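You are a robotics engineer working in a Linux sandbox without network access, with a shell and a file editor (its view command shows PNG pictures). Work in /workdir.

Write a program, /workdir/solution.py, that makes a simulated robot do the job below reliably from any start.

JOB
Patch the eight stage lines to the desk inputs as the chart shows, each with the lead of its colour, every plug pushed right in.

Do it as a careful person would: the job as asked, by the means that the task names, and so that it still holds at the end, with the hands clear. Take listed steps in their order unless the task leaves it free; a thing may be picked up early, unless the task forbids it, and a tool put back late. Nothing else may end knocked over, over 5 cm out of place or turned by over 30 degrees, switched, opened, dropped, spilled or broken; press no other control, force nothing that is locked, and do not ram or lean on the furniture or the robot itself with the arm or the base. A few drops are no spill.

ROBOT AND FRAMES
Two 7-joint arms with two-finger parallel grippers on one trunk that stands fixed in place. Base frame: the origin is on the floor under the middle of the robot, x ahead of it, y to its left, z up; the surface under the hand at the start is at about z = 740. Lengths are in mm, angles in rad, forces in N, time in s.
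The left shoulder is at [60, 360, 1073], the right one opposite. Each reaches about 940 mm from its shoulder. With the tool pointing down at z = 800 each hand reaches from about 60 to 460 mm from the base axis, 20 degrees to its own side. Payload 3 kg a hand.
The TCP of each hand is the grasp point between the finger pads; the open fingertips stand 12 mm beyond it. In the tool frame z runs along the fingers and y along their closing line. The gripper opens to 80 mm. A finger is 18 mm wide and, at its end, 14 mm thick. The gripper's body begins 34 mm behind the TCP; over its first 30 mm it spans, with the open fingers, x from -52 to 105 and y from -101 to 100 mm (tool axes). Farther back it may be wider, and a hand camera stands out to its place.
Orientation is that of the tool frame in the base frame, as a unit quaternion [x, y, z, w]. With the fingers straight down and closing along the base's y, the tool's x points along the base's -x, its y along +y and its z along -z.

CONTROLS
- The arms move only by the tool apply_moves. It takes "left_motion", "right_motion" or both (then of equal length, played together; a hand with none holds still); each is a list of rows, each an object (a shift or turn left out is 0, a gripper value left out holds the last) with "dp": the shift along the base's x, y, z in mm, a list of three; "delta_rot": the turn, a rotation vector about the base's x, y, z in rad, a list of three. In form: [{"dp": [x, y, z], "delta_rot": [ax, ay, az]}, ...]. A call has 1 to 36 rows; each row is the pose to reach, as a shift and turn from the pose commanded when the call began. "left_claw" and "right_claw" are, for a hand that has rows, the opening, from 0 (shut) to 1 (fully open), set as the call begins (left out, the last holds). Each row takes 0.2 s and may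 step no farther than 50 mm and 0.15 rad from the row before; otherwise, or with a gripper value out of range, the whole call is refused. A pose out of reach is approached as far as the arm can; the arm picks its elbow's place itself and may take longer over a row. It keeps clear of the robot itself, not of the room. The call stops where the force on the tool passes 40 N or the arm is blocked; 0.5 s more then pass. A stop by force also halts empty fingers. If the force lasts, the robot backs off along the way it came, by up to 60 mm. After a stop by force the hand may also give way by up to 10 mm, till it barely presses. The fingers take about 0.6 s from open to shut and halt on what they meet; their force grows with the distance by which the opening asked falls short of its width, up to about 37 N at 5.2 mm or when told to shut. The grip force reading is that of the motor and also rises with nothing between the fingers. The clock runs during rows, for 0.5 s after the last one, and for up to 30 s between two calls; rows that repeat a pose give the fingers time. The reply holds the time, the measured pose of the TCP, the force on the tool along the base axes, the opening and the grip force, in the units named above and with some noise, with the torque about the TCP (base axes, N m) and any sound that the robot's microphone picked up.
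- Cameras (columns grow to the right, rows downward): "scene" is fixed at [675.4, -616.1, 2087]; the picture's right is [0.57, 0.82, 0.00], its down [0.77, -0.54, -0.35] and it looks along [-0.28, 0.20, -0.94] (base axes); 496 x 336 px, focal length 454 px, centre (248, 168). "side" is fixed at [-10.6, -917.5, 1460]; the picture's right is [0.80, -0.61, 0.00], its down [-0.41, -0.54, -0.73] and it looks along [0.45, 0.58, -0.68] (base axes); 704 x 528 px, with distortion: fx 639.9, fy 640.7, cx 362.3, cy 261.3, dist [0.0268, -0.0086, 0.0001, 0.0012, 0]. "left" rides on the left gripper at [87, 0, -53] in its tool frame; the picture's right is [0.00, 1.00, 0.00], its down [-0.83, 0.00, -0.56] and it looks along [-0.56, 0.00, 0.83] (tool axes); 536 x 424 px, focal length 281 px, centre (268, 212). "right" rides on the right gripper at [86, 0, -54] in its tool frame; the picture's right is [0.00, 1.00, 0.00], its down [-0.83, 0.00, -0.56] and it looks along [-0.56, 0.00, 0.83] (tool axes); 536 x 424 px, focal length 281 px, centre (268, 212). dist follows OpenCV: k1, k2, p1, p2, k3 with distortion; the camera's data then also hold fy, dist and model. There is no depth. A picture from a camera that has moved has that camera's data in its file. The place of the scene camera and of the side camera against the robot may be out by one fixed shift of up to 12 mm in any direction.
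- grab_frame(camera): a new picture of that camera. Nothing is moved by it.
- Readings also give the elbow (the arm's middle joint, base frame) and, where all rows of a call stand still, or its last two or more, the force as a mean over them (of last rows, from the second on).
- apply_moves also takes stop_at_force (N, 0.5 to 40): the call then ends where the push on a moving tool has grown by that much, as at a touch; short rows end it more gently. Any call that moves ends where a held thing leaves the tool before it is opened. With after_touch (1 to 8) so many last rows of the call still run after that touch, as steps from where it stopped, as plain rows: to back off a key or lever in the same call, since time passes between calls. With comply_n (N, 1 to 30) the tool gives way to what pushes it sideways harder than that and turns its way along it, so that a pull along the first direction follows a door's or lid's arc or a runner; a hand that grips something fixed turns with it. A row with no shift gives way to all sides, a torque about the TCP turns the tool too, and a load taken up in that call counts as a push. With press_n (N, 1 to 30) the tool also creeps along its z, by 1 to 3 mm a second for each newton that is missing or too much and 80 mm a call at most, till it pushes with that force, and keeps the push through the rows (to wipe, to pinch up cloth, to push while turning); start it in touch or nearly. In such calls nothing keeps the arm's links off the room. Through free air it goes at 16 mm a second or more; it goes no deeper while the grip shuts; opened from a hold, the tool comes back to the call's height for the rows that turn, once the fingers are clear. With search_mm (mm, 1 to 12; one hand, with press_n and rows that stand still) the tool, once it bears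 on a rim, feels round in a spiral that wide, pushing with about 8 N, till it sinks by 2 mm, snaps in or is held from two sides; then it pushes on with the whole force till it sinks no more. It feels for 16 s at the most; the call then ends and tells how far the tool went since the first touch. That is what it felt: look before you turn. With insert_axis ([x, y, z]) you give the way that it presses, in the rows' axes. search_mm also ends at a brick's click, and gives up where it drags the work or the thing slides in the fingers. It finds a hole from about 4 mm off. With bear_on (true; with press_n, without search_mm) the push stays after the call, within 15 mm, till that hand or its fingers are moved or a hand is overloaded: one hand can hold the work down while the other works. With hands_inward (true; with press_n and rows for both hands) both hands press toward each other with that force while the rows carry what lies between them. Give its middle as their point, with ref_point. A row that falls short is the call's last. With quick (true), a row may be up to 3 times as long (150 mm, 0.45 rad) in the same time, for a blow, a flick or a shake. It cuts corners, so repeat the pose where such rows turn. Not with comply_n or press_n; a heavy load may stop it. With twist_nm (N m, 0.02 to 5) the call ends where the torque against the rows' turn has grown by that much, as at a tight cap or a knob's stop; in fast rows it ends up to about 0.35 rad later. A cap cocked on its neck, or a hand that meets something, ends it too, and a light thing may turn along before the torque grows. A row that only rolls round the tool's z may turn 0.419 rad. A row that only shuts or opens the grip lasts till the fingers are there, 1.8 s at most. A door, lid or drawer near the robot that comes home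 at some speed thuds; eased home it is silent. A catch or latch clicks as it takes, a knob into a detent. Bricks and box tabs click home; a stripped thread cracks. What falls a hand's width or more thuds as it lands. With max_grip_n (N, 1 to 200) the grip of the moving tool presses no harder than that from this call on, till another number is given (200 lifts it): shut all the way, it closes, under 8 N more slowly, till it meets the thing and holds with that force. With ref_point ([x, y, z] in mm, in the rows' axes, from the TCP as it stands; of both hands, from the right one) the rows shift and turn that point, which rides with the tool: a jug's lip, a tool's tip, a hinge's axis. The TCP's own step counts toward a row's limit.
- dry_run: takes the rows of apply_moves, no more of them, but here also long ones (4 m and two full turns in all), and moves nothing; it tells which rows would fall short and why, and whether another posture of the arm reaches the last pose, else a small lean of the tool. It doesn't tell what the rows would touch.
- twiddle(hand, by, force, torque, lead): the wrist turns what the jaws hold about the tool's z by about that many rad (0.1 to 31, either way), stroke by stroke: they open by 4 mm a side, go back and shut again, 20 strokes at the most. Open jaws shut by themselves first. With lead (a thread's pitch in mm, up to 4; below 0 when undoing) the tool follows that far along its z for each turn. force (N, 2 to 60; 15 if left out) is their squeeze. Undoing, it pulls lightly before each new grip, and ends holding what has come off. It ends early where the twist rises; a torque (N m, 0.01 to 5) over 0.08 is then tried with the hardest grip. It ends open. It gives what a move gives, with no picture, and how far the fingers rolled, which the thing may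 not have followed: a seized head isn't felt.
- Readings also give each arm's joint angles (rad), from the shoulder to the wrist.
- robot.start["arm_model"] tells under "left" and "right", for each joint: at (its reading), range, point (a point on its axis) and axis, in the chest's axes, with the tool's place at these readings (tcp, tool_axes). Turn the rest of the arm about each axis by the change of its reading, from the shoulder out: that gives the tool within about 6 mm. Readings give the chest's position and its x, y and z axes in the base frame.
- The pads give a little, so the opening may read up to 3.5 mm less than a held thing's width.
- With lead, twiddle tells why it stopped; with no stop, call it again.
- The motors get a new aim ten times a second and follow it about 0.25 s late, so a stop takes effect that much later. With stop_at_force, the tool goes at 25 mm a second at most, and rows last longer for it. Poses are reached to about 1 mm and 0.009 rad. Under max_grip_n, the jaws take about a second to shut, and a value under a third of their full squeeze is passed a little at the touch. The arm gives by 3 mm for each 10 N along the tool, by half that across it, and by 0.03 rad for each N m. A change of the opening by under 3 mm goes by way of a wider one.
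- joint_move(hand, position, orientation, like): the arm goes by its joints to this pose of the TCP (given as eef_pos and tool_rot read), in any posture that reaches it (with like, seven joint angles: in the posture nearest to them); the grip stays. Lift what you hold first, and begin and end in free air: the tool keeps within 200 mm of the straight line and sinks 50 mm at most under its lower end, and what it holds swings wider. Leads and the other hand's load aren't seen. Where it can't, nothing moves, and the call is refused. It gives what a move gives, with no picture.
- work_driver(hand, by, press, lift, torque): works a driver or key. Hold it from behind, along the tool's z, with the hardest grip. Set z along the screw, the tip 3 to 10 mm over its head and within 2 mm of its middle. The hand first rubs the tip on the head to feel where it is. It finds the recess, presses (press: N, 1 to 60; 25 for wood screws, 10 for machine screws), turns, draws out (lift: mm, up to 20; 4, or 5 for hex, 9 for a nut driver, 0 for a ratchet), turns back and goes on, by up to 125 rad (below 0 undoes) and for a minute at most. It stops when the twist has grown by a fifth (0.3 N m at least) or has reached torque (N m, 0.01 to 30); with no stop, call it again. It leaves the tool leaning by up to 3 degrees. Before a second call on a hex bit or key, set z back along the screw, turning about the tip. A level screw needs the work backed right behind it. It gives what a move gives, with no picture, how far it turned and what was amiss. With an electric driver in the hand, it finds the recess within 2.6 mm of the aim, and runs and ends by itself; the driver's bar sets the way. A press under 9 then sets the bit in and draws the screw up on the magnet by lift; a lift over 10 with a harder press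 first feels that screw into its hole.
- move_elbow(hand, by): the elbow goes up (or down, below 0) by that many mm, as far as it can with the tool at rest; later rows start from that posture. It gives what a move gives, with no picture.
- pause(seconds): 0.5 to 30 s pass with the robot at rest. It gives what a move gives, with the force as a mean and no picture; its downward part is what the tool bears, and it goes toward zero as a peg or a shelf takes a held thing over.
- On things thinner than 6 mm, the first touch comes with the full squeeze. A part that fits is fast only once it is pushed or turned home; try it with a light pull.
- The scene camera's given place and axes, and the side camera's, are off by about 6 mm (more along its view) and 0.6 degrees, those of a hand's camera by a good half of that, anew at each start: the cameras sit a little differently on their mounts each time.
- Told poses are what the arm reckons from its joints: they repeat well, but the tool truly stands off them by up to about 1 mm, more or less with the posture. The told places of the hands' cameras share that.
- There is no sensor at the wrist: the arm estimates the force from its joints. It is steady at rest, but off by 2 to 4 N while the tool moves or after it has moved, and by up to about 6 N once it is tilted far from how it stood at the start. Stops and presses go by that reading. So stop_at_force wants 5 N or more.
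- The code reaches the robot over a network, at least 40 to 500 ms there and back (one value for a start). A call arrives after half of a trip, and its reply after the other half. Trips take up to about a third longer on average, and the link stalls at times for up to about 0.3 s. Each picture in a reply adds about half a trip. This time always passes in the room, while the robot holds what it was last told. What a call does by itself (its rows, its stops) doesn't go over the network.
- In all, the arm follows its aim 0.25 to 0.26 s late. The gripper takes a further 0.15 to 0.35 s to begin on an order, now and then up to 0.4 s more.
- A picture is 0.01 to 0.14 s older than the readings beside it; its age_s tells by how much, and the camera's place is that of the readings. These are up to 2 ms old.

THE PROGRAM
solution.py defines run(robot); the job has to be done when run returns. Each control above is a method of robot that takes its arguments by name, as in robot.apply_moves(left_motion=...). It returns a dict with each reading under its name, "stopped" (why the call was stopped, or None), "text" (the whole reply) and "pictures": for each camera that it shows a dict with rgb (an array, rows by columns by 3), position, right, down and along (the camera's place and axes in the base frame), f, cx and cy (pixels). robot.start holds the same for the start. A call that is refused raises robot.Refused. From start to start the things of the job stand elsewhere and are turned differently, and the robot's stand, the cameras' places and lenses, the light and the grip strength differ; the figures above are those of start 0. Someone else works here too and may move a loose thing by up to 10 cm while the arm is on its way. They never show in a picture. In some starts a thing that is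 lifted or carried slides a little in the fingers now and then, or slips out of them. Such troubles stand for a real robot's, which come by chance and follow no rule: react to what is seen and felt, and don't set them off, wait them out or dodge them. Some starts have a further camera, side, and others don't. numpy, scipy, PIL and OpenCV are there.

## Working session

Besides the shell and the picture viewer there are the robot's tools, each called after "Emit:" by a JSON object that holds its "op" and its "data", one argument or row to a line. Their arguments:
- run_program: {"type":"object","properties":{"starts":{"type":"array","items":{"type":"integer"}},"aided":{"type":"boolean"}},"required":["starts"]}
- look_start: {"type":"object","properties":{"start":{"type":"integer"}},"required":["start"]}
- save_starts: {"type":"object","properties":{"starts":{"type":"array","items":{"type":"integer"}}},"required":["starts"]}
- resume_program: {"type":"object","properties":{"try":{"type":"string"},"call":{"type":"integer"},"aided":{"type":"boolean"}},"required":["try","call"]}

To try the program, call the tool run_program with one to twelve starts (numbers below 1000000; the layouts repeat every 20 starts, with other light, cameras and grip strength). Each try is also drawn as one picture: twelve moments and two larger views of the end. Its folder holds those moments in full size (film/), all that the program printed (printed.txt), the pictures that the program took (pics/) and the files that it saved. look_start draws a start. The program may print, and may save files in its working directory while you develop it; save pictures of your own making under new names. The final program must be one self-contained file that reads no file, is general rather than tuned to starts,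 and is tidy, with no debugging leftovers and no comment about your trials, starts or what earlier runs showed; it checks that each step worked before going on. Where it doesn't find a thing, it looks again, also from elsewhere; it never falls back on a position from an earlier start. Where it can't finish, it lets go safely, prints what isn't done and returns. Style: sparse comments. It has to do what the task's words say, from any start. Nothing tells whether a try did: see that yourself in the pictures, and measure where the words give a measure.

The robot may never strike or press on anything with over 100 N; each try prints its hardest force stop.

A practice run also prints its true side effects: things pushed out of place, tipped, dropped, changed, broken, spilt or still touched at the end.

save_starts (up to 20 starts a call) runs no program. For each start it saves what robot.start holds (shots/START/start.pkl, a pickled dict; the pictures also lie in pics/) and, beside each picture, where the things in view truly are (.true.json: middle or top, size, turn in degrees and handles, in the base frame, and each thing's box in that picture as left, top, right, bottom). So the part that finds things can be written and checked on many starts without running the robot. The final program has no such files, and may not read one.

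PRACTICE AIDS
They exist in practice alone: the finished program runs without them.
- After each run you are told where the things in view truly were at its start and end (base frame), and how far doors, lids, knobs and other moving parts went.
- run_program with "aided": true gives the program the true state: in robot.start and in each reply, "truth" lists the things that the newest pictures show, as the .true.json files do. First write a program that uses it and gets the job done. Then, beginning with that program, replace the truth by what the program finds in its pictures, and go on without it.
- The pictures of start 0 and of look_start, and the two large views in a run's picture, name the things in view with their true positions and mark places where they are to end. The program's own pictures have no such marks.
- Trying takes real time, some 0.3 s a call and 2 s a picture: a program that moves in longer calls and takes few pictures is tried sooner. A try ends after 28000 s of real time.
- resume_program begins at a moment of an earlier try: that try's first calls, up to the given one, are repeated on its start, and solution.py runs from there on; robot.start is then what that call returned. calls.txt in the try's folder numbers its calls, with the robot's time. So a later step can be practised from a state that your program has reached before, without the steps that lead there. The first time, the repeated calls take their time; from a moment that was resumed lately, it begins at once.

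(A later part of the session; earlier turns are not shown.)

```bash
cd /workdir && sed -n 420,790p src/d_job.py
```

```text
    def check_hold(self):
        if not 11 < self.hand.read('gripper_width') < 16:
            raise Trouble('no plug between the fingers')

    def style(self, colour):
        """A hand that stays nearly square to the box pushes the loops of other leads back from the jack."""
        y = JACKS[self.chart[colour][1], 1]
        if any(np.prod(JACKS[list(self.chart[other]), 1] - y) < 0 for other in PALETTE if self.done(other)):
            return UNDER_A_LOOP
        return ALONG_THE_WALL if y < -2 * PITCH else IN_THE_OPEN

    def wall_spot(self, colour):
        """Where along the box's near wall this lead's plugs are swung upright."""
        return min(JACKS[self.chart[colour][1], 1] + 40, 136)

    def in_lane(self, colour):
        """For the other loose leads that lie in the lane ahead of this one's spot: (nearest y, colour)."""
        points = [(self.box.local(plug.at(s)), other) for other, plugs in self.last_seen.items() if other != colour
                  for plug in plugs for s in (0, BOOT_END)]
        return sorted((y, other) for (x, y, _), other in points if x < LANE_X + 35 and y > self.wall_spot(colour) - 70)

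    def lay_out(self, colour, x):
        """Lift the whole lead, and trail its other plug along the lane before the box."""
        y = self.wall_spot(colour)
        land = max(min([y + 290, 400] + [ahead - 45 for ahead, _ in self.in_lane(colour)]), y + 140)
        (x0, y0, _), yaw, _ = self.station()
        self.last_seen[colour] = []
        self.move(*self.route(([x0, y0, CARRY_Z], yaw, 0)), step=35)
        self.move(*self.route(([LANE_X, y0, CARRY_Z], yaw, 0), ([x, land, CARRY_Z], TRAIL_YAW, 0)), hold=2)
        self.check_hold()
        self.note('hanging')
        arc = [([x, land + (y - land) * t, z], TRAIL_YAW, 0) for t, z in ((0.1, 265), (0.35, 225), (0.7, 150), (0.93, 95))]
        self.move(*self.route(*arc), step=30)
        self.check_hold()
        self.note('laid')

    def bring_round(self, y):
        """Lift a lead's second plug high enough for the hand to turn clear of the cable, and turn it."""
        (x0, y0, _), yaw, tilt = self.station()
        top = np.array([LANE_X - 10, np.clip(y0, y - 90, y + 75), 155])
        if not self.hand.go(eased(self.hand.pos + 30 * UP, self.hand.rot), stop_at_force=8):
            raise Trouble('the lead is caught')
        for higher, swing in ((0, 10), (25, 45), (0, -35)):
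            if (self.creep((top + higher * UP, np.clip(yaw + swing, -95, 200), tilt))
                    and self.creep(([top[0], (top[1] + y) / 2, 140 + higher], 0.25 * yaw, 28), ([top[0], y, 100], 0, 36))):
                return self.check_hold()
            self.note('snag', self.look(), [], self.here())
            self.check_hold()
            self.creep(([(x0 + top[0]) / 2, top[1], 80], yaw, tilt), limit=12)
        raise Trouble('the lead is caught')

    def upright(self, y):
        """Swing the plug upright in the fingers, with its tip against the box's near wall."""
        tip = np.array([-BOX_SIDE - SHAFT_R, y, -16.0])
        poses = []
        for t in (0, 0, 0.15, 0.3, 0.45, 0.6, 0.75, 0.88, 1):
            lean, rot = np.radians(50 - 48.5 * t), self.box.tool(0, 40 - 44 * t)
            pad = tip + GRIP_AT * np.array([-np.sin(lean), 0, np.cos(lean)]) - [0 if poses else 14, 0, 0]
            poses.append((self.box.world(pad) - PAD_DEPTH * rot[:, 2], rot))
        self.move(*self.route((self.box.local(poses[0][0]) + [-8, 0, 40], 0, 36)), poses[0], stop_at_force=10)
        self.check_hold()
        self.note('at wall')
        self.move(*poses[1:], hold=1, stop_at_force=14)
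        self.note('upright')
        self.hand.shift(self.box.axes @ [-6, 0, 0], hold=3, opening=0, max_grip_n=FULL_GRIP)
        self.check_hold()

    def look_at_held(self):
        """One picture, as a view in the tool's frame and as a view of the room."""
        self.check_hold()
        picture = self.hand.picture()
        return View({**picture, **self.hand.camera}, self.mount), View(picture, self.mount)

    def carry(self, colour, jack, tethered):
        """Take the upright plug to its jack, turning the hand so that the lead's loop stands untwisted."""
        far, near = JACKS[list(self.chart[colour]), 1]
        yaw = self.style(colour).yaw if not tethered else FAR_YAW if far > near else BACK_YAW
        level = CROSS_Z if tethered else 80
        (x0, y0, _), yaw0, _ = self.station()
        over = (JACKS[jack] + level * UP, yaw, 0)
        if not self.creep(([x0, y0 if tethered else JACKS[jack, 1], level], yaw0, 0), over):
            self.note('snag', self.look(), [], self.here())
            self.rise()
            if not self.creep((JACKS[jack] + CROSS_Z * UP, yaw, 0)):
                raise Trouble('the lead is caught')
        self.lower_to(jack, yaw)

    def lower_to(self, jack, yaw):
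        for _ in range(2):
            if self.creep((JACKS[jack] + 84 * UP, yaw, 0), limit=12):
                break

    def sweep(self, mouth, rot, bearing):
        """Push cables away from a jack with the held plug, coming down beside it and circling it."""
        def beside(angle, height=2.0):
            return mouth + SWEEP_R * self.box.axes @ -toward_camera(bearing + angle) + height * UP, rot

        self.hand.go(beside(0, 20), beside(0), *[beside(a) for a in range(180, 541, 45)], stop_at_force=7)
        self.hand.go((np.r_[self.hand.pos[:2], mouth[2] + 3], rot), (mouth + 3 * UP, rot), hold=1, stop_at_force=14)

    def enter(self, colour, jack, yaw, held, bearing):
        """Set the held plug's tip into the jack; returns the pose that has the tip level with the rim."""
        for attempt, aside in enumerate((0, 0, -3, 3)):
            in_hand, view = self.look_at_held()
            plug = held_plug(held + [in_hand], colour, 0.04 if held else 0.07)
            self.note('held', in_hand, [plug], plug.tip, round(np.degrees(plug.axis[0]), 1))
            if plug.score < 0.2 or not 46 < plug.tip[2] < 78:
                raise Trouble('the plug does not stand right in the fingers')
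            rot = self.box.tool(yaw)
            rot = turn(np.cross(rot @ plug.axis, UP)) @ rot
            mouth = self.box_in(view).world(JACKS[jack]) - rot @ (plug.tip + [aside, 0, 0])
            if bearing is None:
                self.hand.go((mouth + 7 * UP, rot), hold=1, stop_at_force=14)
            else:
                self.sweep(mouth, rot, bearing)
                self.note('swept', self.look(), [], bearing)
            self.hand.go((mouth - 12 * UP, rot), stop_at_force=10)
            depth = mouth[2] - self.hand.measured()[0][2]
            self.note('entered', round(depth, 1))
            on_a_cable = depth < -4
            if depth < 8.5 and not (on_a_cable and attempt < 2):
                self.hand.go(hold=2, press_n=18, search_mm=5, insert_axis=[0, 0, -1])
                depth, mouth[:2] = mouth[2] - self.hand.pos[2] - max(depth, 0), self.hand.pos[:2]
            if depth >= 8.5:
                return mouth, rot
            held, bearing = [], 90 + 135 * attempt if on_a_cable else None
            self.move((mouth + 16 * UP, rot))
        raise Trouble('the plug does not find its jack')

    def push_home(self, mouth, rot):
        """Push the plug in, with a new grip if it has slid; True if it snapped home."""
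        for push in (37, 41, 45):
            stopped = not self.hand.go((mouth - push * UP, rot), step=4, hold=1, stop_at_force=30)
            snapped = self.hand.heard('snap')
            if snapped or stopped or self.hand.read('force')[2] > 23:
                break
        travel = mouth - self.hand.measured()[0]
        self.note('pushed', snapped, -travel @ rot, self.hand.read('force'))
        if snapped or travel[2] < 22:
            return snapped
        self.loosen()
        self.hand.go((np.r_[self.hand.pos[:2], self.box.origin[2] + SEATED_Z + 4], rot), stop_at_force=12)
        self.hand.go(opening=0, max_grip_n=FULL_GRIP, hold=2)
        self.hand.shift(-11 * UP, step=4, hold=1, stop_at_force=24)
        return self.hand.heard('snap')

    def draw_out(self):
        """Twist the held plug out of its jack."""
        (place, yaw, _), sounds = self.station(), self.hand.sounds
        way = [(place + z * UP, yaw + swing, 0) for z, swing in ((8, -20), (18, 10), (30, -15), (52, 0))]
        self.hand.go(*self.route(*way), hold=3)
        self.hand.sounds = sounds
        self.check_hold()

    def seat(self, colour, jack, held):
        """Press the held plug home. A cable under its collar blocks it: then draw it out, turn and sweep."""
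        first_yaw = self.station()[1]
        share = 1.0 if colour in self.seated.values() else 0.3
        self.hand.heard('snap')
        for count, (swing, bearing) in enumerate(((0, None), *RETRIES)):
            yaw = np.clip(first_yaw + share * swing, -90, 180)
            if count:
                self.note('blocked', self.look(), [])
                self.draw_out()
                self.creep((JACKS[jack] + 125 * UP, self.station()[1], 0), (JACKS[jack] + CROSS_Z * UP, yaw, 0))
                self.lower_to(jack, yaw)
            snapped = self.push_home(*self.enter(colour, jack, yaw, [] if count else held, bearing))
            if snapped:
                break
        if not snapped and self.here()[2] > SEATED_Z + 6:
            self.draw_out()
            raise Trouble('the plug does not go in')
        self.seated[jack] = colour
        (self.blocked.discard if snapped else self.blocked.add)(jack)
        self.note('in', JACK_NAMES[jack], snapped)
        self.release()
        self.unwind()

    def loosen(self):
        self.hand.go((np.r_[self.hand.pos[:2], self.hand.measured()[0][2]], self.hand.rot), opening=20, hold=3)

    def release(self):
        """Let go of a seated plug, and lift the hand out from among the leads."""
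        self.loosen()
        self.carrying = False
        pos, rot = self.hand.pos, self.hand.rot
        self.hand.go((pos + 28 * UP, rot), (pos + 45 * UP + 12 * rot[:, 0], rot), stop_at_force=6)
        self.rise()

    def take_seated(self, jack, lift=0.0):
        """Grip the plug in a jack, with no cable beside it; False, with the hand clear again, if there is none."""
        for yaw, opening in ((90, 26), (-65, 21), (40, 20), (125, 21)):
            self.fly(JACKS[jack] + 80 * UP, yaw, opening=opening)
            self.hand.go(self.pose(JACKS[jack] + (SEATED_Z + lift) * UP, yaw), stop_at_force=20)
            self.hand.go(opening=0, max_grip_n=FULL_GRIP)
            width = self.hand.read('gripper_width')
            self.note('took', yaw, width)
            if 11 < width < 13.9:
                return True
            low = self.here()[2] < SEATED_Z + lift + 6
            self.release()
            if width <= 11 and low:
                return False
        raise Trouble('cables are in the way of the plug')

    def press_home(self, jack):
        """Press on a plug from above with the shut fingers; returns the height at which they were stopped."""
        self.fly(JACKS[jack] + 100 * UP, 90, opening=0)
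        self.creep((JACKS[jack] + 35 * UP, 90, 0), limit=20)
        height = self.here()[2]
        self.note('PRESS', self.look(), [], JACK_NAMES[jack], self.here(), self.hand.read('force'))
        self.tugged.discard(jack)
        self.rise()
        return height

    def pull_out(self, jack):
        """Take a plug out of its jack; if it slips from the fingers, feel whether it is still there."""
        self.note('PULL', JACK_NAMES[jack])
        self.carrying = self.take_seated(jack, 4.0 * (jack in self.blocked))
        colour = self.seated.pop(jack)
        if not self.carrying:
            raise Trouble('the jack is empty')
        try:
            self.draw_out()
        except Trouble:
            self.let_go()
            if PRESSED_Z[0] < self.press_home(jack) < PRESSED_Z[1]:
                self.seated[jack] = colour
            raise

    def let_go(self, swing=0.0):
        """Put down whatever is held, in the open unless its lead is caught, and lift the hand clear."""
        (x, y, z), yaw, _ = self.station()
        if self.carrying and self.hand.read('gripper_width') > 4:
            lying = z < 22
            level = z + 12 * lying if x < -BOX_SIDE and z < 100 else max(z - 40, 100)
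            if self.creep(([x, y, level], yaw, 0), limit=6) and self.hand.read('force')[2] > -5:
                self.creep(([OPEN_X, np.clip(y + (0 if lying else 50), -200, 250), level], yaw, 0), limit=6)
            x, y, _ = self.here()
            floor = (-22 if lying else 20) + 46 * self.over_box([x, y], 15)
            self.creep(([x, y, floor], np.clip(yaw + swing, -95, 190) if lying else np.clip(yaw, 0, 100), 0), limit=9)
        self.carrying = False
        self.hand.go(opening=min(self.hand.read('gripper_width') + 14, 80), hold=4)
        self.rise()

    # The job

    def secure(self, enough):
        """Press in again the plugs that were tugged at or seem to stand out; returns the jacks that stay in doubt."""
        jacks = set(self.seated)
        for presses_left in (3, 2, 1, 0):
            jacks = (jacks | self.tugged) & (set(self.seated) - self.blocked)
            tugged = jacks & self.tugged if presses_left else set()
            lifts = self.inspect(sorted(jacks - tugged), enough)
            if presses_left == 3:
                jacks = tugged | {jack for jack, lift in lifts.items() if lift is None or lift > LOOSE / 2}
            else:
                jacks = tugged | {jack for jack, lift in lifts.items() if (lift or 0) > LOOSE}
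            for jack in sorted(jacks) if presses_left else ():
                with suppress(Trouble):
                    if self.press_home(jack) < PRESSED_Z[0]:
                        del self.seated[jack]
        return jacks

    def done(self, colour):
        return all(jack in self.seated for jack in self.chart[colour])

    def take_back(self, colour, jack):
        """Take a lead's only plug out again and lay the lead out anew; a lead that is caught goes back in."""
        self.pull_out(jack)
        place, yaw, _ = self.station()
        if not self.creep((place + 90 * UP, yaw, 0), ([LANE_X, place[1], 260], yaw, 0), limit=6):
            self.creep((np.r_[place[:2], max(self.here()[2] - 40, place[2])], yaw, 0), (place, yaw, 0), limit=14)
            self.seat(colour, jack, [])
            raise Trouble('the lead is caught')
        self.lay_out(colour, OPEN_X)

    def plug_one(self, colour, afresh):
        """Put the lead's next plug in; afresh, take out the one that is in and lay the lead out again."""
        far, near = self.chart[colour]
        anchor = next((jack for jack in (near, far) if jack in self.seated), None)
        tethered = anchor is not None and not afresh
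        self.unwind()
        if tethered:
            self.pick(self.find_partner(colour, anchor))
            self.bring_round(self.wall_spot(colour))
        elif anchor is None:
            self.pick(self.find_lead(colour))
            self.lay_out(colour, self.style(colour).trail_x)
        else:
            self.take_back(colour, anchor)
        if tethered or anchor is None:
            self.upright(self.wall_spot(colour))
        jack = far if tethered and anchor == near else near
        held = self.look_at_held()[0]
        self.carry(colour, jack, tethered)
        self.seat(colour, jack, [held])

    def reseat(self, jack):
        colour = self.seated[jack]
        self.pull_out(jack)
        self.seat(colour, jack, [])

    def attempt(self, step, *what):
        """Take a step, and clear up after it; returns the trouble that ended it, if any."""
        outcome = None
        try:
            step(*what)
        except (Trouble, self.robot.Refused) as trouble:
            self.note('TROUBLE', self.look(), [], trouble)
            outcome = trouble
            self.let_go()
        if self.hand.heard('pop'):
            self.secure(0.3)
        return outcome

    def patch(self, colour):
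        self.missed.clear()
        stuck = 0
        for _ in range(12):
            trouble = self.attempt(self.plug_one, colour, stuck >= 3)
            if self.done(colour) or isinstance(trouble, Lost):
                return
            stuck = 0 if trouble is None else 3 if isinstance(trouble, OutOfReach) else stuck % 3 + 1

    def next_colour(self, todo):
        """From right to left, but first a lead that lies where that one is to be laid out."""
        colour = max(todo, key=lambda c: self.chart[c][1])
        lane_end = JACKS[self.chart[colour][1], 1] + 240
        return next((other for y, other in self.in_lane(colour) if other in todo and y < lane_end), colour)

    def work(self):
        """Patch all leads; returns the jacks whose plugs may not be right in."""
        self.survey()
        for _ in range(3):
            todo = [colour for colour in PALETTE if not self.done(colour)]
            while todo:
                colour = self.next_colour(todo)
                todo.remove(colour)
                self.note('=====', colour)
                self.patch(colour)
            for jack in sorted(self.blocked):
                if jack in self.seated:
                    self.attempt(self.reseat, jack)
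            self.note('===== inspection')
            self.tugged.update(self.seated)
            self.blocked |= self.secure(0.7)
            if len(self.seated) == len(JACKS) and not self.blocked:
                break
        self.note('end', self.look(), [])
        self.fly([-60, 0, 280], 0, opening=80)
        return sorted(self.blocked & set(self.seated))


def run(robot):
    job = Job(robot)
    try:
        for jack in job.work():
            print(f'Not done: the plug in jack {JACK_NAMES[jack]} may not be right in.')
    except (Trouble, robot.Refused) as trouble:
        print(f'Gave up: {trouble}.')
        if job.chart:
            job.let_go()
    left = [colour for colour in PALETTE if not (job.chart and job.done(colour))]
    print(f'Not done: these leads are not patched: {", ".join(left)}.' if left else 'All eight leads are patched.')
```

```bash
cd /workdir && cat src/b_see.py src/c_hand.py
```

```text
def name_colours(rgb):
    """Names for eight colours that are the palette in some order, and the worst misfit."""
    seen, known = opponent(rgb), opponent(list(PALETTE.values()))
    seen, known = seen - seen.mean(0), known - known.mean(0)
    seen[:, 1:] *= known[:, 1:].std() / max(seen[:, 1:].std(), 1e-3)
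    cost = np.linalg.norm(seen[:, None] - known, axis=-1)
    rows, columns = linear_sum_assignment(cost ** 2)
    return [list(PALETTE)[k] for k in columns], cost[rows, columns].max()


def read_chart(view):
    """Read the chart's diagram; returns {colour: (stage jack, desk jack)} or None."""
    light = view.feat[..., 0]
    paper = cv2.GaussianBlur(cv2.dilate(light, np.ones((61, 61))), (0, 0), 15)
    up, right = view.axes[2, :2], -view.axes[1, :2]
    dots = np.float32([[0.1 + 0.1146 * k, v] for v in (0.309, 0.691) for k in range(8)])
    for depth in (0.75, 0.95, 0.55, 1.15):
        dark = cv2.morphologyEx((light < paper - depth).astype(np.uint8), cv2.MORPH_OPEN, np.ones((3, 3)))
        for outline in cv2.findContours(dark, cv2.RETR_LIST, cv2.CHAIN_APPROX_NONE)[0]:
            hull = cv2.convexHull(outline)
            quad = cv2.approxPolyDP(hull, 0.02 * cv2.arcLength(hull, True), True)[:, 0].astype(np.float32)
            if len(quad) != 4 or cv2.contourArea(quad) < 5000:
                continue
            order = [np.argmax(quad @ (unit(right) * a + unit(up) * b)) for a, b in ((-1, 1), (1, 1), (1, -1), (-1, -1))]
            if len(set(order)) < 4:
                continue
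            warp = cv2.getPerspectiveTransform(np.float32([[0, 0], [1, 0], [1, 1], [0, 1]]), quad[order])
            spots = np.clip(cv2.perspectiveTransform(dots[None], warp)[0], 0, np.array(light.shape[::-1]) - 1)
            rgb = np.array([cv2.getRectSubPix(view.rgb, (3, 3), tuple(map(float, s))).mean((0, 1)) for s in spots])
            (stage, misfit_a), (desk, misfit_b) = name_colours(rgb[:8]), name_colours(rgb[8:])
            if max(misfit_a, misfit_b) < 0.5:
                return {c: (stage.index(c), 8 + desk.index(c)) for c in PALETTE}
    return None


class Plug:
    """A plug's tip, and its axis from the tip toward the cable."""

    def __init__(self, tip, axis, score=0.0, colour=None):
        self.tip, self.axis, self.score, self.colour = np.array(tip, float), unit(axis), score, colour

    def at(self, s):
        return self.tip + np.multiply.outer(s, self.axis)

    @property
    def middle(self):
        return self.at(50.0)


def plug_edges():
    """A plug's edges as (weight, sign, points); a point is (s, radius, angle, step in s, step in radius).

    The angle runs round the plug from the side that faces the camera. With a sign, the step must lead to brighter;
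    an edge with a weight below 0 must not be there.
    """
    edges = []
    for side in (-90, 90):
        for first, last, r0, r1, weight, sign in (
                (36, 43, 7, 7, 1, 0), (44, 51, 7, 7, 1, 0), (53, 60, 7, 7, 1, 0), (31, 34, 7, 7, .5, 0),
                (4, 14, SHAFT_R, SHAFT_R, .8, 0), (16, 27, SHAFT_R, SHAFT_R, .8, 0), (66, 71, 4.2, 3.4, 1, 1),
                (-6, -2, SHAFT_R - 0.5, SHAFT_R - 0.5, -.6, 0)):
            edges.append((weight, sign, [(s, r, side, 0, 1) for s, r in np.linspace((first, r0), (last, r1), 4)]))
        edges.append((.4, 0, [(SHAFT_END, r, side, -1, 0) for r in (5, 5.5, 6, 6.5)]))
        edges.append((.7, 0, [(COLLAR_END, 7, side * a, 1, 0) for a in (.1, .25, .4, .55)]))
    edges.append((2, 1, [(BARREL_END, 4.6, a, -1, 0) for a in (-40, -15, 15, 40)]))
    edges.append((.7, 1, [(BOOT_END, 3.0, a, 1, 0) for a in (-15, -5, 5, 15)]))
    edges.append((.7, 0, [(0.3, r, 90, -1, 0) for r in (-1.2, -.4, .4, 1.2)]))
    weight, sign, points = zip(*edges)
    return np.array(weight) / np.maximum(weight, 0).sum(), np.array(sign), np.array(points, float)


EDGE_WEIGHT, EDGE_SIGN, EDGE_POINTS = plug_edges()
BOOT_EDGES = EDGE_POINTS[:, 0, 0] == 66
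HELD_WEIGHT = EDGE_WEIGHT * np.select([EDGE_POINTS[:, 0, 0] == s for s in (-6, 0.3, SHAFT_END, COLLAR_END)], [0, 0, 0, 2], 1)
SEATED_WEIGHT = EDGE_WEIGHT * np.select([EDGE_POINTS[:, 0, 0] <= SHAFT_END, EDGE_POINTS[:, 0, 0] == COLLAR_END], [0, 3], 1)
BARREL_POINTS = np.array([(s, 7, a) for s in (39, 45, 51, 57) for a in (-35, 0, 35)], float)


def on_plug(view, tips, axes, s, r, angle):
    """Points on the surface of each of several plugs, as the view's camera faces them."""
    side = unit(np.cross(axes, tips + 40 * axes - view.pos))
    face = np.cross(axes, side)
    a = np.radians(angle)
    local = np.stack([s, r * np.cos(a), r * np.sin(a)], -1)
    out = tips[:, None] + local.reshape(-1, 3) @ np.stack([axes, face, side], 1)
    return out.reshape((len(tips),) + local.shape)


def colour_misfit(feat, colour):
    """How far colours (as from opponent) are from a lead's colour in hue and strength; 1 is the limit."""
    want = opponent(PALETTE[colour])[1:]
    size = np.linalg.norm(want)
    if size < 0.2:
        return np.linalg.norm(feat[..., 1:], axis=-1) / 0.3
    along, across = feat[..., 1:] @ want / size, feat[..., 1:] @ [-want[1], want[0]] / size
    hue = np.arctan2(across, along) / (0.3 if want[1] > 0.5 else 0.5)
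    return np.hypot(hue, np.maximum(0.8 - along / size, 0) / 0.45)


def plug_scores(view, tips, axes, gap, colour=None, weight=EDGE_WEIGHT):
    """How well plugs at these poses fit the picture's edges, sampled `gap` to either side."""
    s, r, angle, ds, dr = np.moveaxis(EDGE_POINTS, -1, 0)
    inner, outer = (view.sample(on_plug(view, tips, axes, s + g * ds, r + g * dr, angle)) for g in (-gap, gap))
    step = (outer - inner).mean(2)
    size = np.linalg.norm(step * [1, 1.3, 1.3], axis=-1)
    size = np.where(EDGE_SIGN > 0, np.maximum(step[..., 0], 0) * 0.6, size)
    score = (size / (size + 0.2)) @ weight
    barrel = view.sample(on_plug(view, tips, axes, *BARREL_POINTS.T))
    score -= 0.25 * np.minimum(barrel.std(1) @ [0.6, 1, 1], 1)
    boot = inner[..., 0][:, BOOT_EDGES].mean((1, 2))
    score -= 0.5 * np.clip(0.3 - (barrel[..., 0].mean(1) - boot), 0, 0.5)
    if colour:
        score -= 0.15 * np.clip(colour_misfit(barrel, colour) - 0.6, 0, 1.5).mean(1)
    return score


def refine_plug(views, plug, spread, floors, colour=None, rounds=7):
    """Climb to the best pose near a guess that rests on one of the floors; spread is (level, height, heading, slope)."""
    rng = np.random.default_rng(0)
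    mean = np.r_[plug.at(45.0), np.arctan2(plug.axis[1], plug.axis[0]), np.arcsin(np.clip(plug.axis[2], -1, 1))]
    root = np.diag([spread[0], *spread]).astype(float)
    scale = np.linalg.norm(views[-1].pos - mean[:3]) / views[-1].f
    for k in range(rounds + 1):
        x = mean + rng.standard_normal((160, 5)) @ root.T if k < rounds else mean[None]
        axes = np.stack([np.cos(x[:, 3]) * np.cos(x[:, 4]), np.sin(x[:, 3]) * np.cos(x[:, 4]), np.sin(x[:, 4])], -1)
        tips = x[:, :3] - 45 * axes
        gap = max(2.0 - 0.3 * k, 1.4 * scale, 0.9)
        score = np.mean([plug_scores(v, tips, axes, gap, colour) for v in views], 0)
        lowest = tips[:, 2] + (np.outer(axes[:, 2], [2, SHAFT_END, BARREL_END]) - [SHAFT_R, BARREL_R, BARREL_R]).min(1)
        score -= np.minimum(0.02 * np.maximum(min(floors) - lowest - 0.7, 0), 0.2)
        score -= np.minimum(0.004 * np.abs(np.subtract.outer(lowest, floors)).min(1), 0.03)
        score -= 0.03 * np.abs(x[:, 4])
        if k == rounds:
            return Plug(tips[0], axes[0], float(score[0]), colour)
        best = x[np.argsort(score)[-16:]]
        offsets = best - mean
        root = np.linalg.cholesky(0.6 * offsets.T @ offsets / len(best) + 0.12 * root @ root.T + 1e-10 * np.eye(5))
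        mean = best.mean(0)


def peaks(image, floor, count, size):
    top = (image >= cv2.dilate(image, np.ones((size, size)))) & (image > floor)
    index = np.argwhere(top)
    return index[np.argsort(-image[top])[:count]]


def plug_seeds(view, centre, half, colour):
    """Spots of a level that look like a boot or a barrel, each with its distance from the plug's tip."""
    grid = plane_grid(centre, half, 1.5)
    feat = view.sample(grid)
    seen = view.inside(grid, 4)
    light = np.ascontiguousarray(feat[..., 0])

    def blur(image, mm):
        return cv2.GaussianBlur(image, (0, 0), mm / 1.5)

    boots = blur(cv2.morphologyEx(light, cv2.MORPH_BLACKHAT, cv2.getStructuringElement(cv2.MORPH_ELLIPSE, (9, 9))), 2.5)
    seeds = [(grid[i, j], 68.0) for i, j in peaks(boots * seen, 0.15, 60, 7)]
    if colour:
        match = blur(np.exp(-colour_misfit(feat, colour) ** 2).astype(np.float32), 4)
        if colour in ('white', 'grey'):
            match *= np.clip(blur(light, 4) - blur(light, 14), 0, 0.5) * 2
        seeds += [(grid[i, j], 49.5) for i, j in peaks((match - 0.5 * blur(match, 14)) * seen, 0.1, 14, 7)]
    return seeds


def find_plugs(views, centre, half, colour=None, slopes=(0.05,), lifts=(0.0,), count=6):
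    """Plugs whose tips rest on the level of `centre`, or by one of the lifts above it; best first."""
    centre, view = np.asarray(centre, float), views[-1]
    heading, lift = (a.ravel() for a in np.meshgrid(np.radians(np.arange(0, 360, 7.5)), lifts))
    seeds = plug_seeds(view, centre + [0, 0, BARREL_R], half, colour)
    guesses = []
    for slope in slopes:
        axes = np.stack([np.cos(heading) * np.cos(slope), np.sin(heading) * np.cos(slope), 0 * heading + np.sin(slope)], -1)
        rough = []
        for point, s in seeds:
            height = centre[2] + lift + max(BARREL_R + (s - SHAFT_END) * np.sin(slope), SHAFT_R + s * np.sin(slope))
            ray = point - view.pos
            tips = view.pos + np.outer((height - view.pos[2]) / ray[2], ray) - s * axes
            score = np.mean([plug_scores(v, tips, axes, 2.2, colour) for v in views], 0)
            k = np.argmax(score)
            rough.append(Plug(tips[k], axes[k], score[k]))
        guesses += sorted(rough, key=lambda p: -p.score)[:count]
    spread = (1.8, 0.5, 0.07, 0.03) if len(views) == 1 else (1.8, 2.0, 0.07, 0.08)
    floors = centre[2] + np.minimum(lifts, 0)
    return distinct(view, [refine_plug(views, p, spread, floors, colour) for p in guesses])


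def apart(view, a, b):
    """Distance of two points across the line of sight."""
    return np.linalg.norm(np.cross(a - b, unit(b - view.pos)))


def distinct(view, plugs):
    """The best of each group of plugs that are in the same place in the picture, best first."""
    kept = []
    for plug in sorted(plugs, key=lambda p: -p.score):
        if all(apart(view, plug.middle, other.middle) > 12 for other in kept):
            kept.append(plug)
    return kept


def barrel_colour(view, plug):
    """The barrel's colour (as from opponent) and how much brighter it is than its surroundings."""
    tips, axes = plug.tip[None], plug.axis[None]
    s, r, angle = BARREL_POINTS.T
    barrel = np.median(view.sample(on_plug(view, tips, axes, s, r, angle))[0], 0)
    around = view.sample(on_plug(view, tips, axes, s, r + 7 + angle / 20, np.where(np.arange(len(s)) % 2, 90, -90)))[0]
    burnt_out = max(barrel[0] - opponent([215] * 3)[0], 0)
    return barrel, barrel[0] + 1.3 * burnt_out - np.percentile(around[:, 0], 70)


def held_plug(views, colour, play):
    """The plug between the pads, from views in the tool's frame; play is by how much (rad) it may lean."""
    rng = np.random.default_rng(0)
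    usual, scatter = np.array([0.6, 0.0, GRIP_AT + 5.0, -0.03]), np.array([1.0, 1.5, 5.0, play])
    s, angle = np.broadcast_arrays(np.add.outer(SHAFT_RINGS, [-1.3, 0, 1.3])[..., None], [-30.0, -10, 10, 30])
    mean, root = usual, np.diag(np.maximum(scatter, [1.8, 0, 0, 0.06]))
    for k in range(12):
        x = mean + rng.standard_normal((500, 4)) @ root.T
        axes = np.stack([np.sin(x[:, 3]), 0 * x[:, 3], -np.cos(x[:, 3])], -1)
        tips = x[:, :3] * [1, 1, 0] + [0, 0, PAD_DEPTH] - (x[:, 2:3] - PAD_DEPTH) * axes
        score = -0.015 * (((x - usual) / scatter) ** 2).sum(1)
        for view in views:
            light = view.sample(on_plug(view, tips, axes, s, SHAFT_R, angle))[..., 0].mean(-1)
            rings = np.maximum(np.minimum(light[..., 0], light[..., 2]) - light[..., 1], 0)
            edges = plug_scores(view, tips, axes, max(1.6 - 0.2 * k, 0.5), colour, HELD_WEIGHT)
            score += (edges + 0.1 * (rings / (rings + 0.1)).sum(1)) / len(views)
        best = np.argsort(score)[-40:]
        offsets = x[best] - mean
        root = np.linalg.cholesky(0.6 * offsets.T @ offsets / len(best) + 0.15 * root @ root.T)
        mean = x[best].mean(0)
    return Plug(tips[best].mean(0), axes[best].mean(0), float(score[best].mean()), colour)


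def standing_out(views, jack, colour):
    """How much evidence the views hold of a plug of this colour in the jack, and how far it stands out."""
    lifts = np.arange(-4, 24, 0.5)
    tips, axes = jack + np.outer(lifts - SHAFT_END, UP), np.tile(UP, (len(lifts), 1))
    total = np.zeros(len(lifts))
    for view in views:
        if view.inside(jack + np.outer([0, 55], UP), 12).all() and unit(view.pos - jack - 25 * UP)[2] < 0.87:
            score = plug_scores(view, tips, axes, 1.0, colour, SEATED_WEIGHT)
            total += score * (score.max() > 0.28)
    return total.max(), lifts[np.argmax(total)]

class Hand:
    """One arm, with the pose that it was last told to take."""

    def __init__(self, robot, side):
        self.robot, self.side = robot, side
        self.reply = robot.start
        self.sounds = ''
        self.pos, self.rot = self.measured()
        camera = robot.start['pictures'].get(side) or self.picture()
        self.camera = {name: np.array(camera[name]) @ self.rot for name in ('right', 'down', 'along')}
        self.camera['position'] = (camera['position'] - self.pos) @ self.rot

    def read(self, name):
        return self.reply[f'{self.side}_{name}']

    def measured(self):
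        return np.array(self.read('eef_pos'), float), Rotation.from_quat(self.read('tool_rot')).as_matrix()

    def steps(self, poses, step):
        out, (pos, rot) = [], (self.pos, self.rot)
        for goal, goal_rot in poses:
            shift, swing = np.asarray(goal, float) - pos, turn_between(rot, goal_rot)
            count = int(np.ceil(max(np.linalg.norm(shift) / step, np.linalg.norm(swing) / 0.145, 1e-6)))
            out += [(pos + shift * k / count, turn(swing * k / count) @ rot) for k in range(1, count + 1)]
            pos, rot = out[-1]
        return out

    def rows(self, poses):
        rows = [{'dp': (p - self.pos).tolist(), 'delta_rot': turn_between(self.rot, r).tolist()} for p, r in poses]
        return {f'{self.side}_motion': rows}

    def can_reach(self, *poses):
        return 'fall short' not in self.robot.dry_run(**self.rows(poses))['text']

    def go(self, *poses, step=48.0, hold=0, opening=None, **options):
        """Move through the poses; False if the hand was stopped or stayed far from the last one."""
        todo = self.steps(poses or [(self.pos, self.rot)], step)
        todo += todo[-1:] * hold
        if opening is not None:
            options[f'{self.side}_claw'] = opening / 80
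        for first in range(0, len(todo), 36):
            part = todo[first:first + 36]
            self.reply = self.robot.apply_moves(**self.rows(part), **options)
            self.sounds += self.reply['text'].partition('heard')[2]
            self.pos, self.rot = part[-1]
            pos, rot = self.measured()
            off, loaded = np.linalg.norm(pos - self.pos), np.linalg.norm(self.read('force')) > 5
            failed = self.reply['stopped'] or off > 12 or np.linalg.norm(turn_between(rot, self.rot)) > 0.15
            if failed or 'press_n' in options or 'out of reach' in self.reply['text'] or (off > 3 and not loaded):
                self.pos, self.rot = pos, rot
            if failed:
                return False
        return True

    def heard(self, sound):
        """Whether there was such a sound since this was last asked."""
        there = sound in self.sounds
        self.sounds = self.sounds.replace(sound, '')
        return there

    def shift(self, by, **options):
        return self.go((self.pos + by, self.rot), **options)

    def swing_to(self, pos, rot, like):
        try:
            self.reply = self.robot.joint_move(hand=self.side, position=list(map(float, pos)), like=like,
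                                               orientation=Rotation.from_matrix(rot).as_quat().tolist())
        except self.robot.Refused:
            return
        self.pos, self.rot = self.measured()

    def picture(self):
        return self.robot.grab_frame(camera=self.side)['pictures'][self.side]


def block_points(x, y, z):
    axes = [np.linspace(a, b, int(np.ceil(abs(b - a) / 11)) + 1) for a, b in (x, y, z)]
    return np.stack(np.meshgrid(*axes), -1).reshape(-1, 3)


HAND_POINTS = np.vstack([block_points((-32, 32), (-101, 101), (-34, -58)),
                         block_points((-52, -32), (-17, 17), (-34, -70)),
                         block_points((68, 105), (-18, 18), (-36, -70))])
SHOULDER = np.array([60.0, -360.0, 1073.0])


def finger_points(opening):
    inner = opening / 2
    one = np.vstack([block_points((-9, 9), (inner, inner + 14), (-9, 12)),
                     block_points((-10, 10), (inner + 10, inner + 26), (-22, -34))])
    return np.vstack([one, one * [1, -1, 1]])


FINGER_POINTS = {opening: finger_points(opening) for opening in (18, 21, 26, 42, 46, 52)}


def wrist_room(pos, rot):
    """Distance from the shoulder to the wrist; the elbow folds no further than to about 215."""
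    arm = pos - 210 * rot[:, 2] - SHOULDER
    along = arm @ rot[:, 2]
    return np.hypot(along, np.sqrt(max(arm @ arm - along ** 2, 0)) - 88)


def eased(pos, rot):
    """The pose, with the wrist leaned away from the shoulder where the arm would be folded up."""
    axis = np.cross(UP, unit((pos - SHOULDER) * [1, 1, 0]))
    for lean in np.radians(np.arange(0, 31, 2.0)):
        leaned = turn(axis * lean) @ rot
        if wrist_room(pos, leaned) > 226:
            break
    return pos, leaned
```

```bash
cd /workdir && cat src/z_debug.py; cat sl.sh; cat t30.py; cat t24.py; cat tmp/ed.py; ls runs | tail -30
```

```text
# ---- development wrapper ----
import pickle as _pk, time as _tm
np.set_printoptions(precision=1, suppress=True, linewidth=220)
_log = open('log.txt', 'w', buffering=1)
_state = {'n': 0, 'call': 0, 't0': _tm.time(), 'job': None}


class _Robot:
    def __init__(self, robot):
        self._r, self.start, self.Refused = robot, robot.start, robot.Refused

    def __getattr__(self, name):
        def call(**kw):
            o = getattr(self._r, name)(**kw)
            _state['call'] += 1
            if 'right_eef_pos' in o and name != 'grab_frame':
                extra = [l for l in o['text'].split('\n') if not l.startswith(('time', 'left_', 'right_', 'chest', 'right joints', 'left joints', 'stops so'))]
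                job = _state['job']
                p = np.array(o['right_eef_pos'])
                p = job.box.local(p) if job and job.box else p
                rows = len(kw.get('right_motion', []))
                print(f"    #{_state['call']} {name} t={o['time']:.1f} real={_tm.time() - _state['t0']:.0f} rows={rows} p={p} F={o['right_force']} w={o['right_gripper_width']} q={np.round(o['right_joint angles'], 1).tolist()}", *extra, file=_log)
            elif name == 'dry_run':
                print(f"    #{_state['call']} dry {o['text']}", file=_log)
            if 'truth' in o:
                _state['truth'] = o['truth']
            return o
        return call


def _note(self, *what):
    _state['job'] = self
    what = list(what)
    if len(what) > 1 and isinstance(what[1], View):
        _state['n'] += 1
        view, plugs = what[1], what[2]
        name = f"n{_state['n']:03d}_{what[0].replace(' ', '_')}"
        pic = dict(rgb=view.rgb, f=view.f, cx=view.centre[0] + .5, cy=view.centre[1] + .5, position=view.told_pos,
                   right=view.told_axes[:, 0], down=view.told_axes[:, 1], along=view.told_axes[:, 2])
        _pk.dump(dict(pictures={'right': pic}, mount=self.mount, box=(self.box.origin, self.box.yaw), pose=self.hand.measured(),
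                      plugs=[(p.tip, p.axis, p.score, p.colour) for p in plugs], seated=dict(self.seated), truth=_state.get('truth'),
                      width=self.hand.read('gripper_width')), open(name + '.pkl', 'wb'))
        im = view.rgb.copy()
        pr = np.array([(0, 2), (2, 3.175), (30, 3.175), (30, 7), (35, 7), (61, 7), (64, 4.5), (72, 3.3)], float)
        s, r = np.r_[pr[:, 0], pr[::-1, 0]], np.r_[pr[:, 1], -pr[::-1, 1]]
        for p in plugs:
            uv = view.project(on_plug(view, p.tip[None], p.axis[None], s, r, 90 + 0 * s)[0])
            cv2.polylines(im, [np.rint(uv * 16).astype(np.int32)], True, (255, 0, 255), 1, cv2.LINE_AA, 4)
        cv2.imwrite(name + '.jpg', im[:, :, ::-1])
        what[0:3] = [name, [(p.colour, self.box.local(p.middle).round() if what[0] != 'held' else '', 'hd', round(np.degrees(np.arctan2(-p.axis[1], -p.axis[0]))), 'sl', round(np.degrees(np.arcsin(p.axis[2]))), round(p.score, 2)) for p in plugs]]
    elif what[0] in _SIDE_NOTES and 'side' in self.robot.start['pictures']:
        _state['n'] += 1
        cv2.imwrite(f"n{_state['n']:03d}_side_{what[0].replace(' ', '_')}.jpg", self.robot.grab_frame(camera='side')['pictures']['side']['rgb'][:, :, ::-1])
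    print(*what, file=_log)


Job.note = _note
_run = run


import os as _os
_START = int(_os.getcwd().split('start')[-1]) if 'start' in _os.getcwd() else -1


def run(robot):
    globals().update(_VARIANTS.get(_START, {}))
    _run(_Robot(robot))
    print('real', round(_tm.time() - _state['t0']))


def _restore(robot, path):
    job = Job(_Robot(robot))
    o = _pk.load(open('/workdir/runs/' + path, 'rb'))
    job.mount, job.box, job.seated = o['mount'], Box(*o['box']), dict(o['seated'])
    job.desk = job.box
    job.chart = {'red': (0, 9), 'orange': (1, 8), 'yellow': (5, 11), 'green': (2, 12), 'blue': (4, 14), 'purple': (3, 10), 'white': (6, 15), 'grey': (7, 13)}
    import glob
    views = [View(_pk.load(open(f, 'rb'))['pictures']['right'], job.mount) for f in sorted(glob.glob('/workdir/runs/' + path.split('/')[0] + '/n00*.pkl')) if 'held' not in f]
    job.lettering = panel_lettering(views, job.box)
    _state['job'] = job
    return job
#!/bin/bash
# sl.sh run start from to : short log
sed -n "$3,$4p" runs/$1_start$2/log.txt | sed -E 's/apply_moves t=[0-9.]+ real=[0-9]+ rows=[0-9]+ //; s/\(the readings.*//; s/; the commanded.*//; s/array//g; s/  */ /g; s/stopped in row ([0-9]+) \(right hand\): the force on the tool/stop\1/; s/changed by as much as was asked/F/; s/\[ /[/g' | if [ -z "$Q" ]; then sed -E 's/ q=\[[^]]*\]//'; else cat; fi | cut -c1-${W:-200}
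import sys,pickle,glob,cv2,numpy as np
exec(open('src/a_head.py').read())
run=sys.argv[1]; ims=[]
for s in sys.argv[2:]:
    f=sorted(glob.glob(f'runs/{run}_start{s}/n*_end.pkl'))[-1]
    o=pickle.load(open(f,'rb')); b=Box(*o['box'])
    fs=sorted(glob.glob(f'runs/{run}_start{s}/n*_inspect.pkl'))
    best=None
    for g in fs[-6:]+[f]:
        q=pickle.load(open(g,'rb')); v=View(q['pictures']['right'],q['mount'])
        pts=b.world(np.vstack([JACKS[[5,6,7,11,13,15]],JACKS[[5,6,7,11,13,15]]+[0,0,50]]))
        n=v.inside(pts,5).sum()-2*unit(v.pos-pts.mean(0))[2]
        if best is None or n>=best[0]: best=(n,v,g)
    _,v,g=best; k=2.4
    im=cv2.resize(v.rgb[:,:,::-1],None,fx=k,fy=k,interpolation=cv2.INTER_CUBIC)
    im=np.clip(255*(im/255.)**0.7,0,255).astype(np.uint8)
    for n in (5,6,7,11,13,15):
        u=(v.project(b.world(JACKS[n]+[0,0,42]))+.5)*k
        cv2.drawMarker(im,tuple(map(int,u)),(255,0,255),0,7,1)
        cv2.putText(im,JACK_NAMES[n],tuple(map(int,u+[8,-4])),0,0.5,(255,255,0),1)
    x,y=((v.project(b.world([0,-50,25]))+.5)*k).astype(int)
    im=cv2.copyMakeBorder(im,600,600,600,600,0)[y+600-230:y+600+230,x+600-300:x+600+300].copy()
    cv2.putText(im,g[5:-4],(4,14),0,0.5,(0,255,255),1); ims.append(im)
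while len(ims)%2: ims.append(ims[0]*0)
cv2.imwrite('tmp/o.png',np.vstack([np.hstack(ims[i:i+2]) for i in range(0,len(ims),2)]))
import sys,pickle,glob,cv2,numpy as np
exec(open('src/a_head.py').read())
ims=[]
for f,j in zip(sys.argv[1::2],sys.argv[2::2]):
    f=glob.glob('runs/'+f+'*.pkl')[0]
    o=pickle.load(open(f,'rb')); p=o['pictures']['right']; pos,rot=o['pose']
    q=dict(p)
    if 'held' in f:
        for n in ('right','down','along'): q[n]=rot@p[n]
        q['position']=pos+rot@p['position']
    v=View(q,o['mount']); b=Box(*o['box'])
    c=v.project(b.world(JACKS[JACK_NAMES.index(j)]))
    k=2.2
    im=cv2.resize(v.rgb[:,:,::-1],None,fx=k,fy=k,interpolation=cv2.INTER_CUBIC)
    im=np.clip(255*(im/255.)**0.65,0,255).astype(np.uint8)
    for n in range(16):
        u=(v.project(b.world(JACKS[n]))+.5)*k
        cv2.putText(im,JACK_NAMES[n],tuple(map(int,u-[5,-5])),0,0.45,(255,255,0),1)
    x,y=((c+.5)*k).astype(int); im=cv2.copyMakeBorder(im,400,400,400,400,0)[y+400-170:y+400+210,x+400-190:x+400+190].copy()
    cv2.putText(im,f[9:-4]+' '+j,(4,14),0,0.5,(0,255,255),1)
    ims.append(im)
while len(ims)%4: ims.append(ims[0]*0)
cv2.imwrite('tmp/o.png',np.vstack([np.hstack(ims[i:i+4]) for i in range(0,len(ims),4)]))
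def load(f): 
    global s,name; name=f; s=open(f).read()
def save(): open(name,'w').write(s)
def rep(a,b):
    global s
    assert s.count(a)==1,(s.count(a),a)
    s=s.replace(a,b)
def cut(a,b,new):
    global s
    i=s.index(a); j=s.index(b,i); s=s[:i]+new+s[j:]
025_start60
025_start61
025_start62
025_start63
025_start64
025_start65
026_start66
026_start67
026_start68
026_start69
026_start70
026_start71
026_start72
026_start73
026_start74
026_start75
026_start76
026_start77
027_start78
027_start79
027_start80
027_start81
027_start82
027_start83
027_start84
027_start85
027_start86
027_start87
027_start88
027_start92
```

```bash
cd /workdir && ls runs/027_start79 | grep -v '^n' ; cat runs/027_start79/printed.txt; grep -n -E "^(pushed|in |entered|=====|    stands|n[0-9]+_(blocked|swept|PRESS)|PULL|took)" runs/027_start79/log.txt | sed -E 's/array//g; s/  */ /g' | cut -c1-130
```

```text
calls.txt
film
film.png
log.txt
pics
printed.txt
solution.py
All eight leads are patched.
real 4497
11:===== white
40:entered 11.2
42:pushed True [ 1.9 -0. 30.2] [-7.3, 1.0, 24.6]
43:in 8 True
75:entered 11.2
77:pushed True [ 1.4 -0.6 31.6] [-2.6, -1.7, 12.3]
78:in G True
82:===== blue
144:entered 5.0
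147:pushed True [ 0.1 -0. 34.1] [-2.4, 0.1, 10.0]
148:in 7 True
178:entered 11.7
180:pushed True [ 1.2 -0.2 31.8] [-5.5, 0.0, 13.1]
181:in E True
185:===== yellow
214:entered 11.0
216:pushed True [-0.1 0.2 30.2] [-5.9, 1.1, 21.2]
217:in 4 True
249:entered 11.3
251:pushed True [ 2.4 -0.3 30.2] [-2.4, -5.2, 18.7]
252:in F True
259:===== grey
297:entered 9.3
299:pushed False [-0.8 0.4 30.7] [-3.9, -2.6, 27.7]
304:n038_blocked []
312:entered 11.8
314:pushed True [-0.5 0.3 31.5] [-0.2, 0.2, 4.0]
315:in 6 True
374:PULL 6
379:took 90 12.9
393:entered 11.4
395:pushed True [ 2. -0.4 30.2] [-3.5, 2.3, 19.3]
396:in 6 True
431:entered 11.8
434:pushed True [-1.4 -0.6 33.3] [-3.9, 5.6, 18.3]
435:in H True
442:===== green
471:entered 11.6
473:pushed False [ 1.5 -0.4 27.6] [-5.9, 0.4, 25.1]
478:n070_blocked []
486:entered 11.3
488:pushed False [-0.4 0.3 28.8] [-4.4, 1.6, 25.4]
493:n072_blocked []
501:n074_swept [] 90
503:entered 9.4
505:pushed False [ 0.5 -0.7 29.3] [-3.0, -0.5, 26.7]
510:in 5 True
542:entered 11.7
545:pushed False [ 1. -0.9 29.4] [-7.2, -1.0, 30.0]
550:n079_blocked []
558:entered 11.3
560:pushed True [ 0.4 -0.7 29.6] [-3.1, -3.1, 21.2]
561:in C True
565:===== purple
594:entered 11.0
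596:pushed True [ 2.3 0.8 30.6] [-4.6, -1.6, 19.1]
597:in 3 True
627:entered 11.5
630:pushed False [ 0.1 -0.7 31.1] [-4.7, 1.0, 23.5]
635:n089_blocked []
643:entered 4.6
647:pushed False [ 0.3 -0. 32.5] [-8.4, -3.5, 26.8]
652:n091_blocked []
660:n093_swept [] 90
662:entered 12.3
664:pushed True [-0.1 -0.5 30.5] [-7.1, -2.3, 23.4]
665:in D True
669:===== red
698:entered 11.4
700:pushed True [ 2.7 -0.3 29.7] [-6.3, 1.2, 20.6]
701:in 2 True
732:entered 12.2
735:pushed True [-2.3 -0.9 34. ] [-5.3, 2.9, 15.3]
736:in A True
740:===== orange
769:entered 11.8
771:pushed True [ 1.5 0.9 30.8] [-3.7, 2.3, 15.1]
772:in 1 True
804:entered 11.3
806:pushed True [-0.1 -0.8 31.1] [-1.5, 0.7, 12.3]
807:in B True
811:===== inspection
815:n110_PRESS [] A [ 33.9 125. 59. ] [2.3, 2.3, 8.6]
820:n111_PRESS [] B [35.8 88.4 60. ] [5.4, 0.8, 7.6]
825:n112_PRESS [] C [34.9 55.8 61.4] [2.5, 4.9, 7.1]
830:n113_PRESS [] D [36.9 17.8 61.2] [4.1, -0.2, 7.7]
835:n114_PRESS [] E [ 24.8 -12.3 58. ] [-4.3, 2.9, 9.7]
840:n115_PRESS [] F [ 37.6 -51.6 59. ] [3.2, -1.1, 9.7]
845:n116_PRESS [] G [ 37.4 -86.2 61.8] [2.6, -0.3, 7.6]
850:n117_PRESS [] H [ 36. -118. 58.9] [4.0, 0.7, 9.8]
855:n118_PRESS [] 1 [-22.1 125.1 58.9] [-0.1, 3.1, 7.9]
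860:n119_PRESS [] 2 [-25.2 91.5 58.6] [-0.3, 4.3, 8.7]
865:n120_PRESS [] 3 [-23.9 57.4 58.9] [0.1, 4.9, 8.5]
870:n121_PRESS [] 4 [-26.4 17.8 57.5] [-1.4, -1.0, 8.7]
875:n122_PRESS [] 5 [-23.7 -11.8 62.2] [0.7, 5.3, 9.1]
880:n123_PRESS [] 6 [-19.2 -50.3 58.8] [3.5, 1.3, 9.9]
885:n124_PRESS [] 7 [-28. -83.4 60.9] [-5.8, 3.5, 10.1]
890:n125_PRESS [] 8 [ -19.9 -115. 60.9] [1.5, 3.0, 8.0]
910: stands A 0.74 0.0
911: stands B 0.78 1.5
930: stands C 0.68 1.0
949: stands D 0.73 -0.5
968: stands E 0.64 11.0
969: stands F 3.37 0.5
970: stands G 3.49 0.5
983: stands H 1.09 1.5
984: stands 1 1.12 1.0
1003: stands 2 0.43 -1.0
1004: stands 3 3.56 0.0
1005: stands 4 4.27 0.5
1006: stands 5 2.71 3.5
1007: stands 6 3.08 -1.0
1008: stands 7 1.39 0.5
1009: stands 8 5.34 1.0
1013:n160_PRESS [] E [ 29.1 -15.8 58.1] [-2.3, 2.2, 7.2]
1033: stands E 0.0 -4.0
```

```bash
cd /workdir && for d in runs/025_* runs/026_* runs/027_*; do echo "$d $(grep -c '^pushed' $d/log.txt) pushes, $(grep -c '^pushed False' $d/log.txt) false; blocked $(grep -c '_blocked' $d/log.txt)"; done; ls runs/027_start82 | grep -v '^n'; ls runs | head -5; ls
```

```text
runs/025_start58 16 pushes, 0 false; blocked 0
runs/025_start59 16 pushes, 0 false; blocked 0
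runs/025_start60 19 pushes, 3 false; blocked 3
runs/025_start61 17 pushes, 1 false; blocked 1
runs/025_start62 19 pushes, 1 false; blocked 1
runs/025_start63 19 pushes, 3 false; blocked 3
runs/025_start64 16 pushes, 1 false; blocked 0
runs/025_start65 20 pushes, 4 false; blocked 4
runs/026_start66 16 pushes, 1 false; blocked 0
runs/026_start67 16 pushes, 1 false; blocked 0
runs/026_start68 22 pushes, 6 false; blocked 6
runs/026_start69 16 pushes, 0 false; blocked 0
runs/026_start70 17 pushes, 1 false; blocked 1
runs/026_start71 16 pushes, 0 false; blocked 0
runs/026_start72 0 pushes, 0 false; blocked 0
runs/026_start73 25 pushes, 10 false; blocked 8
runs/026_start74 18 pushes, 2 false; blocked 2
runs/026_start75 19 pushes, 3 false; blocked 3
runs/026_start76 17 pushes, 1 false; blocked 1
runs/026_start77 17 pushes, 0 false; blocked 0
runs/027_start78 17 pushes, 1 false; blocked 1
runs/027_start79 23 pushes, 7 false; blocked 6
runs/027_start80 20 pushes, 4 false; blocked 4
runs/027_start81 17 pushes, 0 false; blocked 0
runs/027_start82 25 pushes, 10 false; blocked 8
runs/027_start83 17 pushes, 2 false; blocked 1
runs/027_start84 16 pushes, 1 false; blocked 0
runs/027_start85 16 pushes, 0 false; blocked 0
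runs/027_start86 17 pushes, 1 false; blocked 1
runs/027_start87 16 pushes, 1 false; blocked 0
runs/027_start88 16 pushes, 0 false; blocked 0
runs/027_start92 16 pushes, 0 false; blocked 0
calls.txt
film
film.png
log.txt
pics
printed.txt
solution.py
002_start0
003_start0
004_start0
005_start0
006_start0
base.py
bpos.py
build.sh
e1.py
e2.py
e3.py
e4.py
ev.sh
geo.py
held2.py
held3.py
held_data.py
lg.sh
lib.py
m.py
mm.py
mock.py
mont.py
pics
runs
shots
sl.sh
solution.py
src
start0
t1.py
t10.py
t11.py
t12.py
t13.py
t14.py
t15.py
t16.py
t17.py
t18.py
t19.py
t2.py
t20.py
t21.py
t22.py
t23.py
t24.py
t25.py
t26.py
t27.py
t28.py
t29.py
t3.py
t30.py
t31.py
t32.py
t33.py
t34.py
t35.py
t36.py
t37.py
t38.py
t39.py
t4.py
t5.py
t6.py
t7.py
t8.py
t9.py
tmp
```

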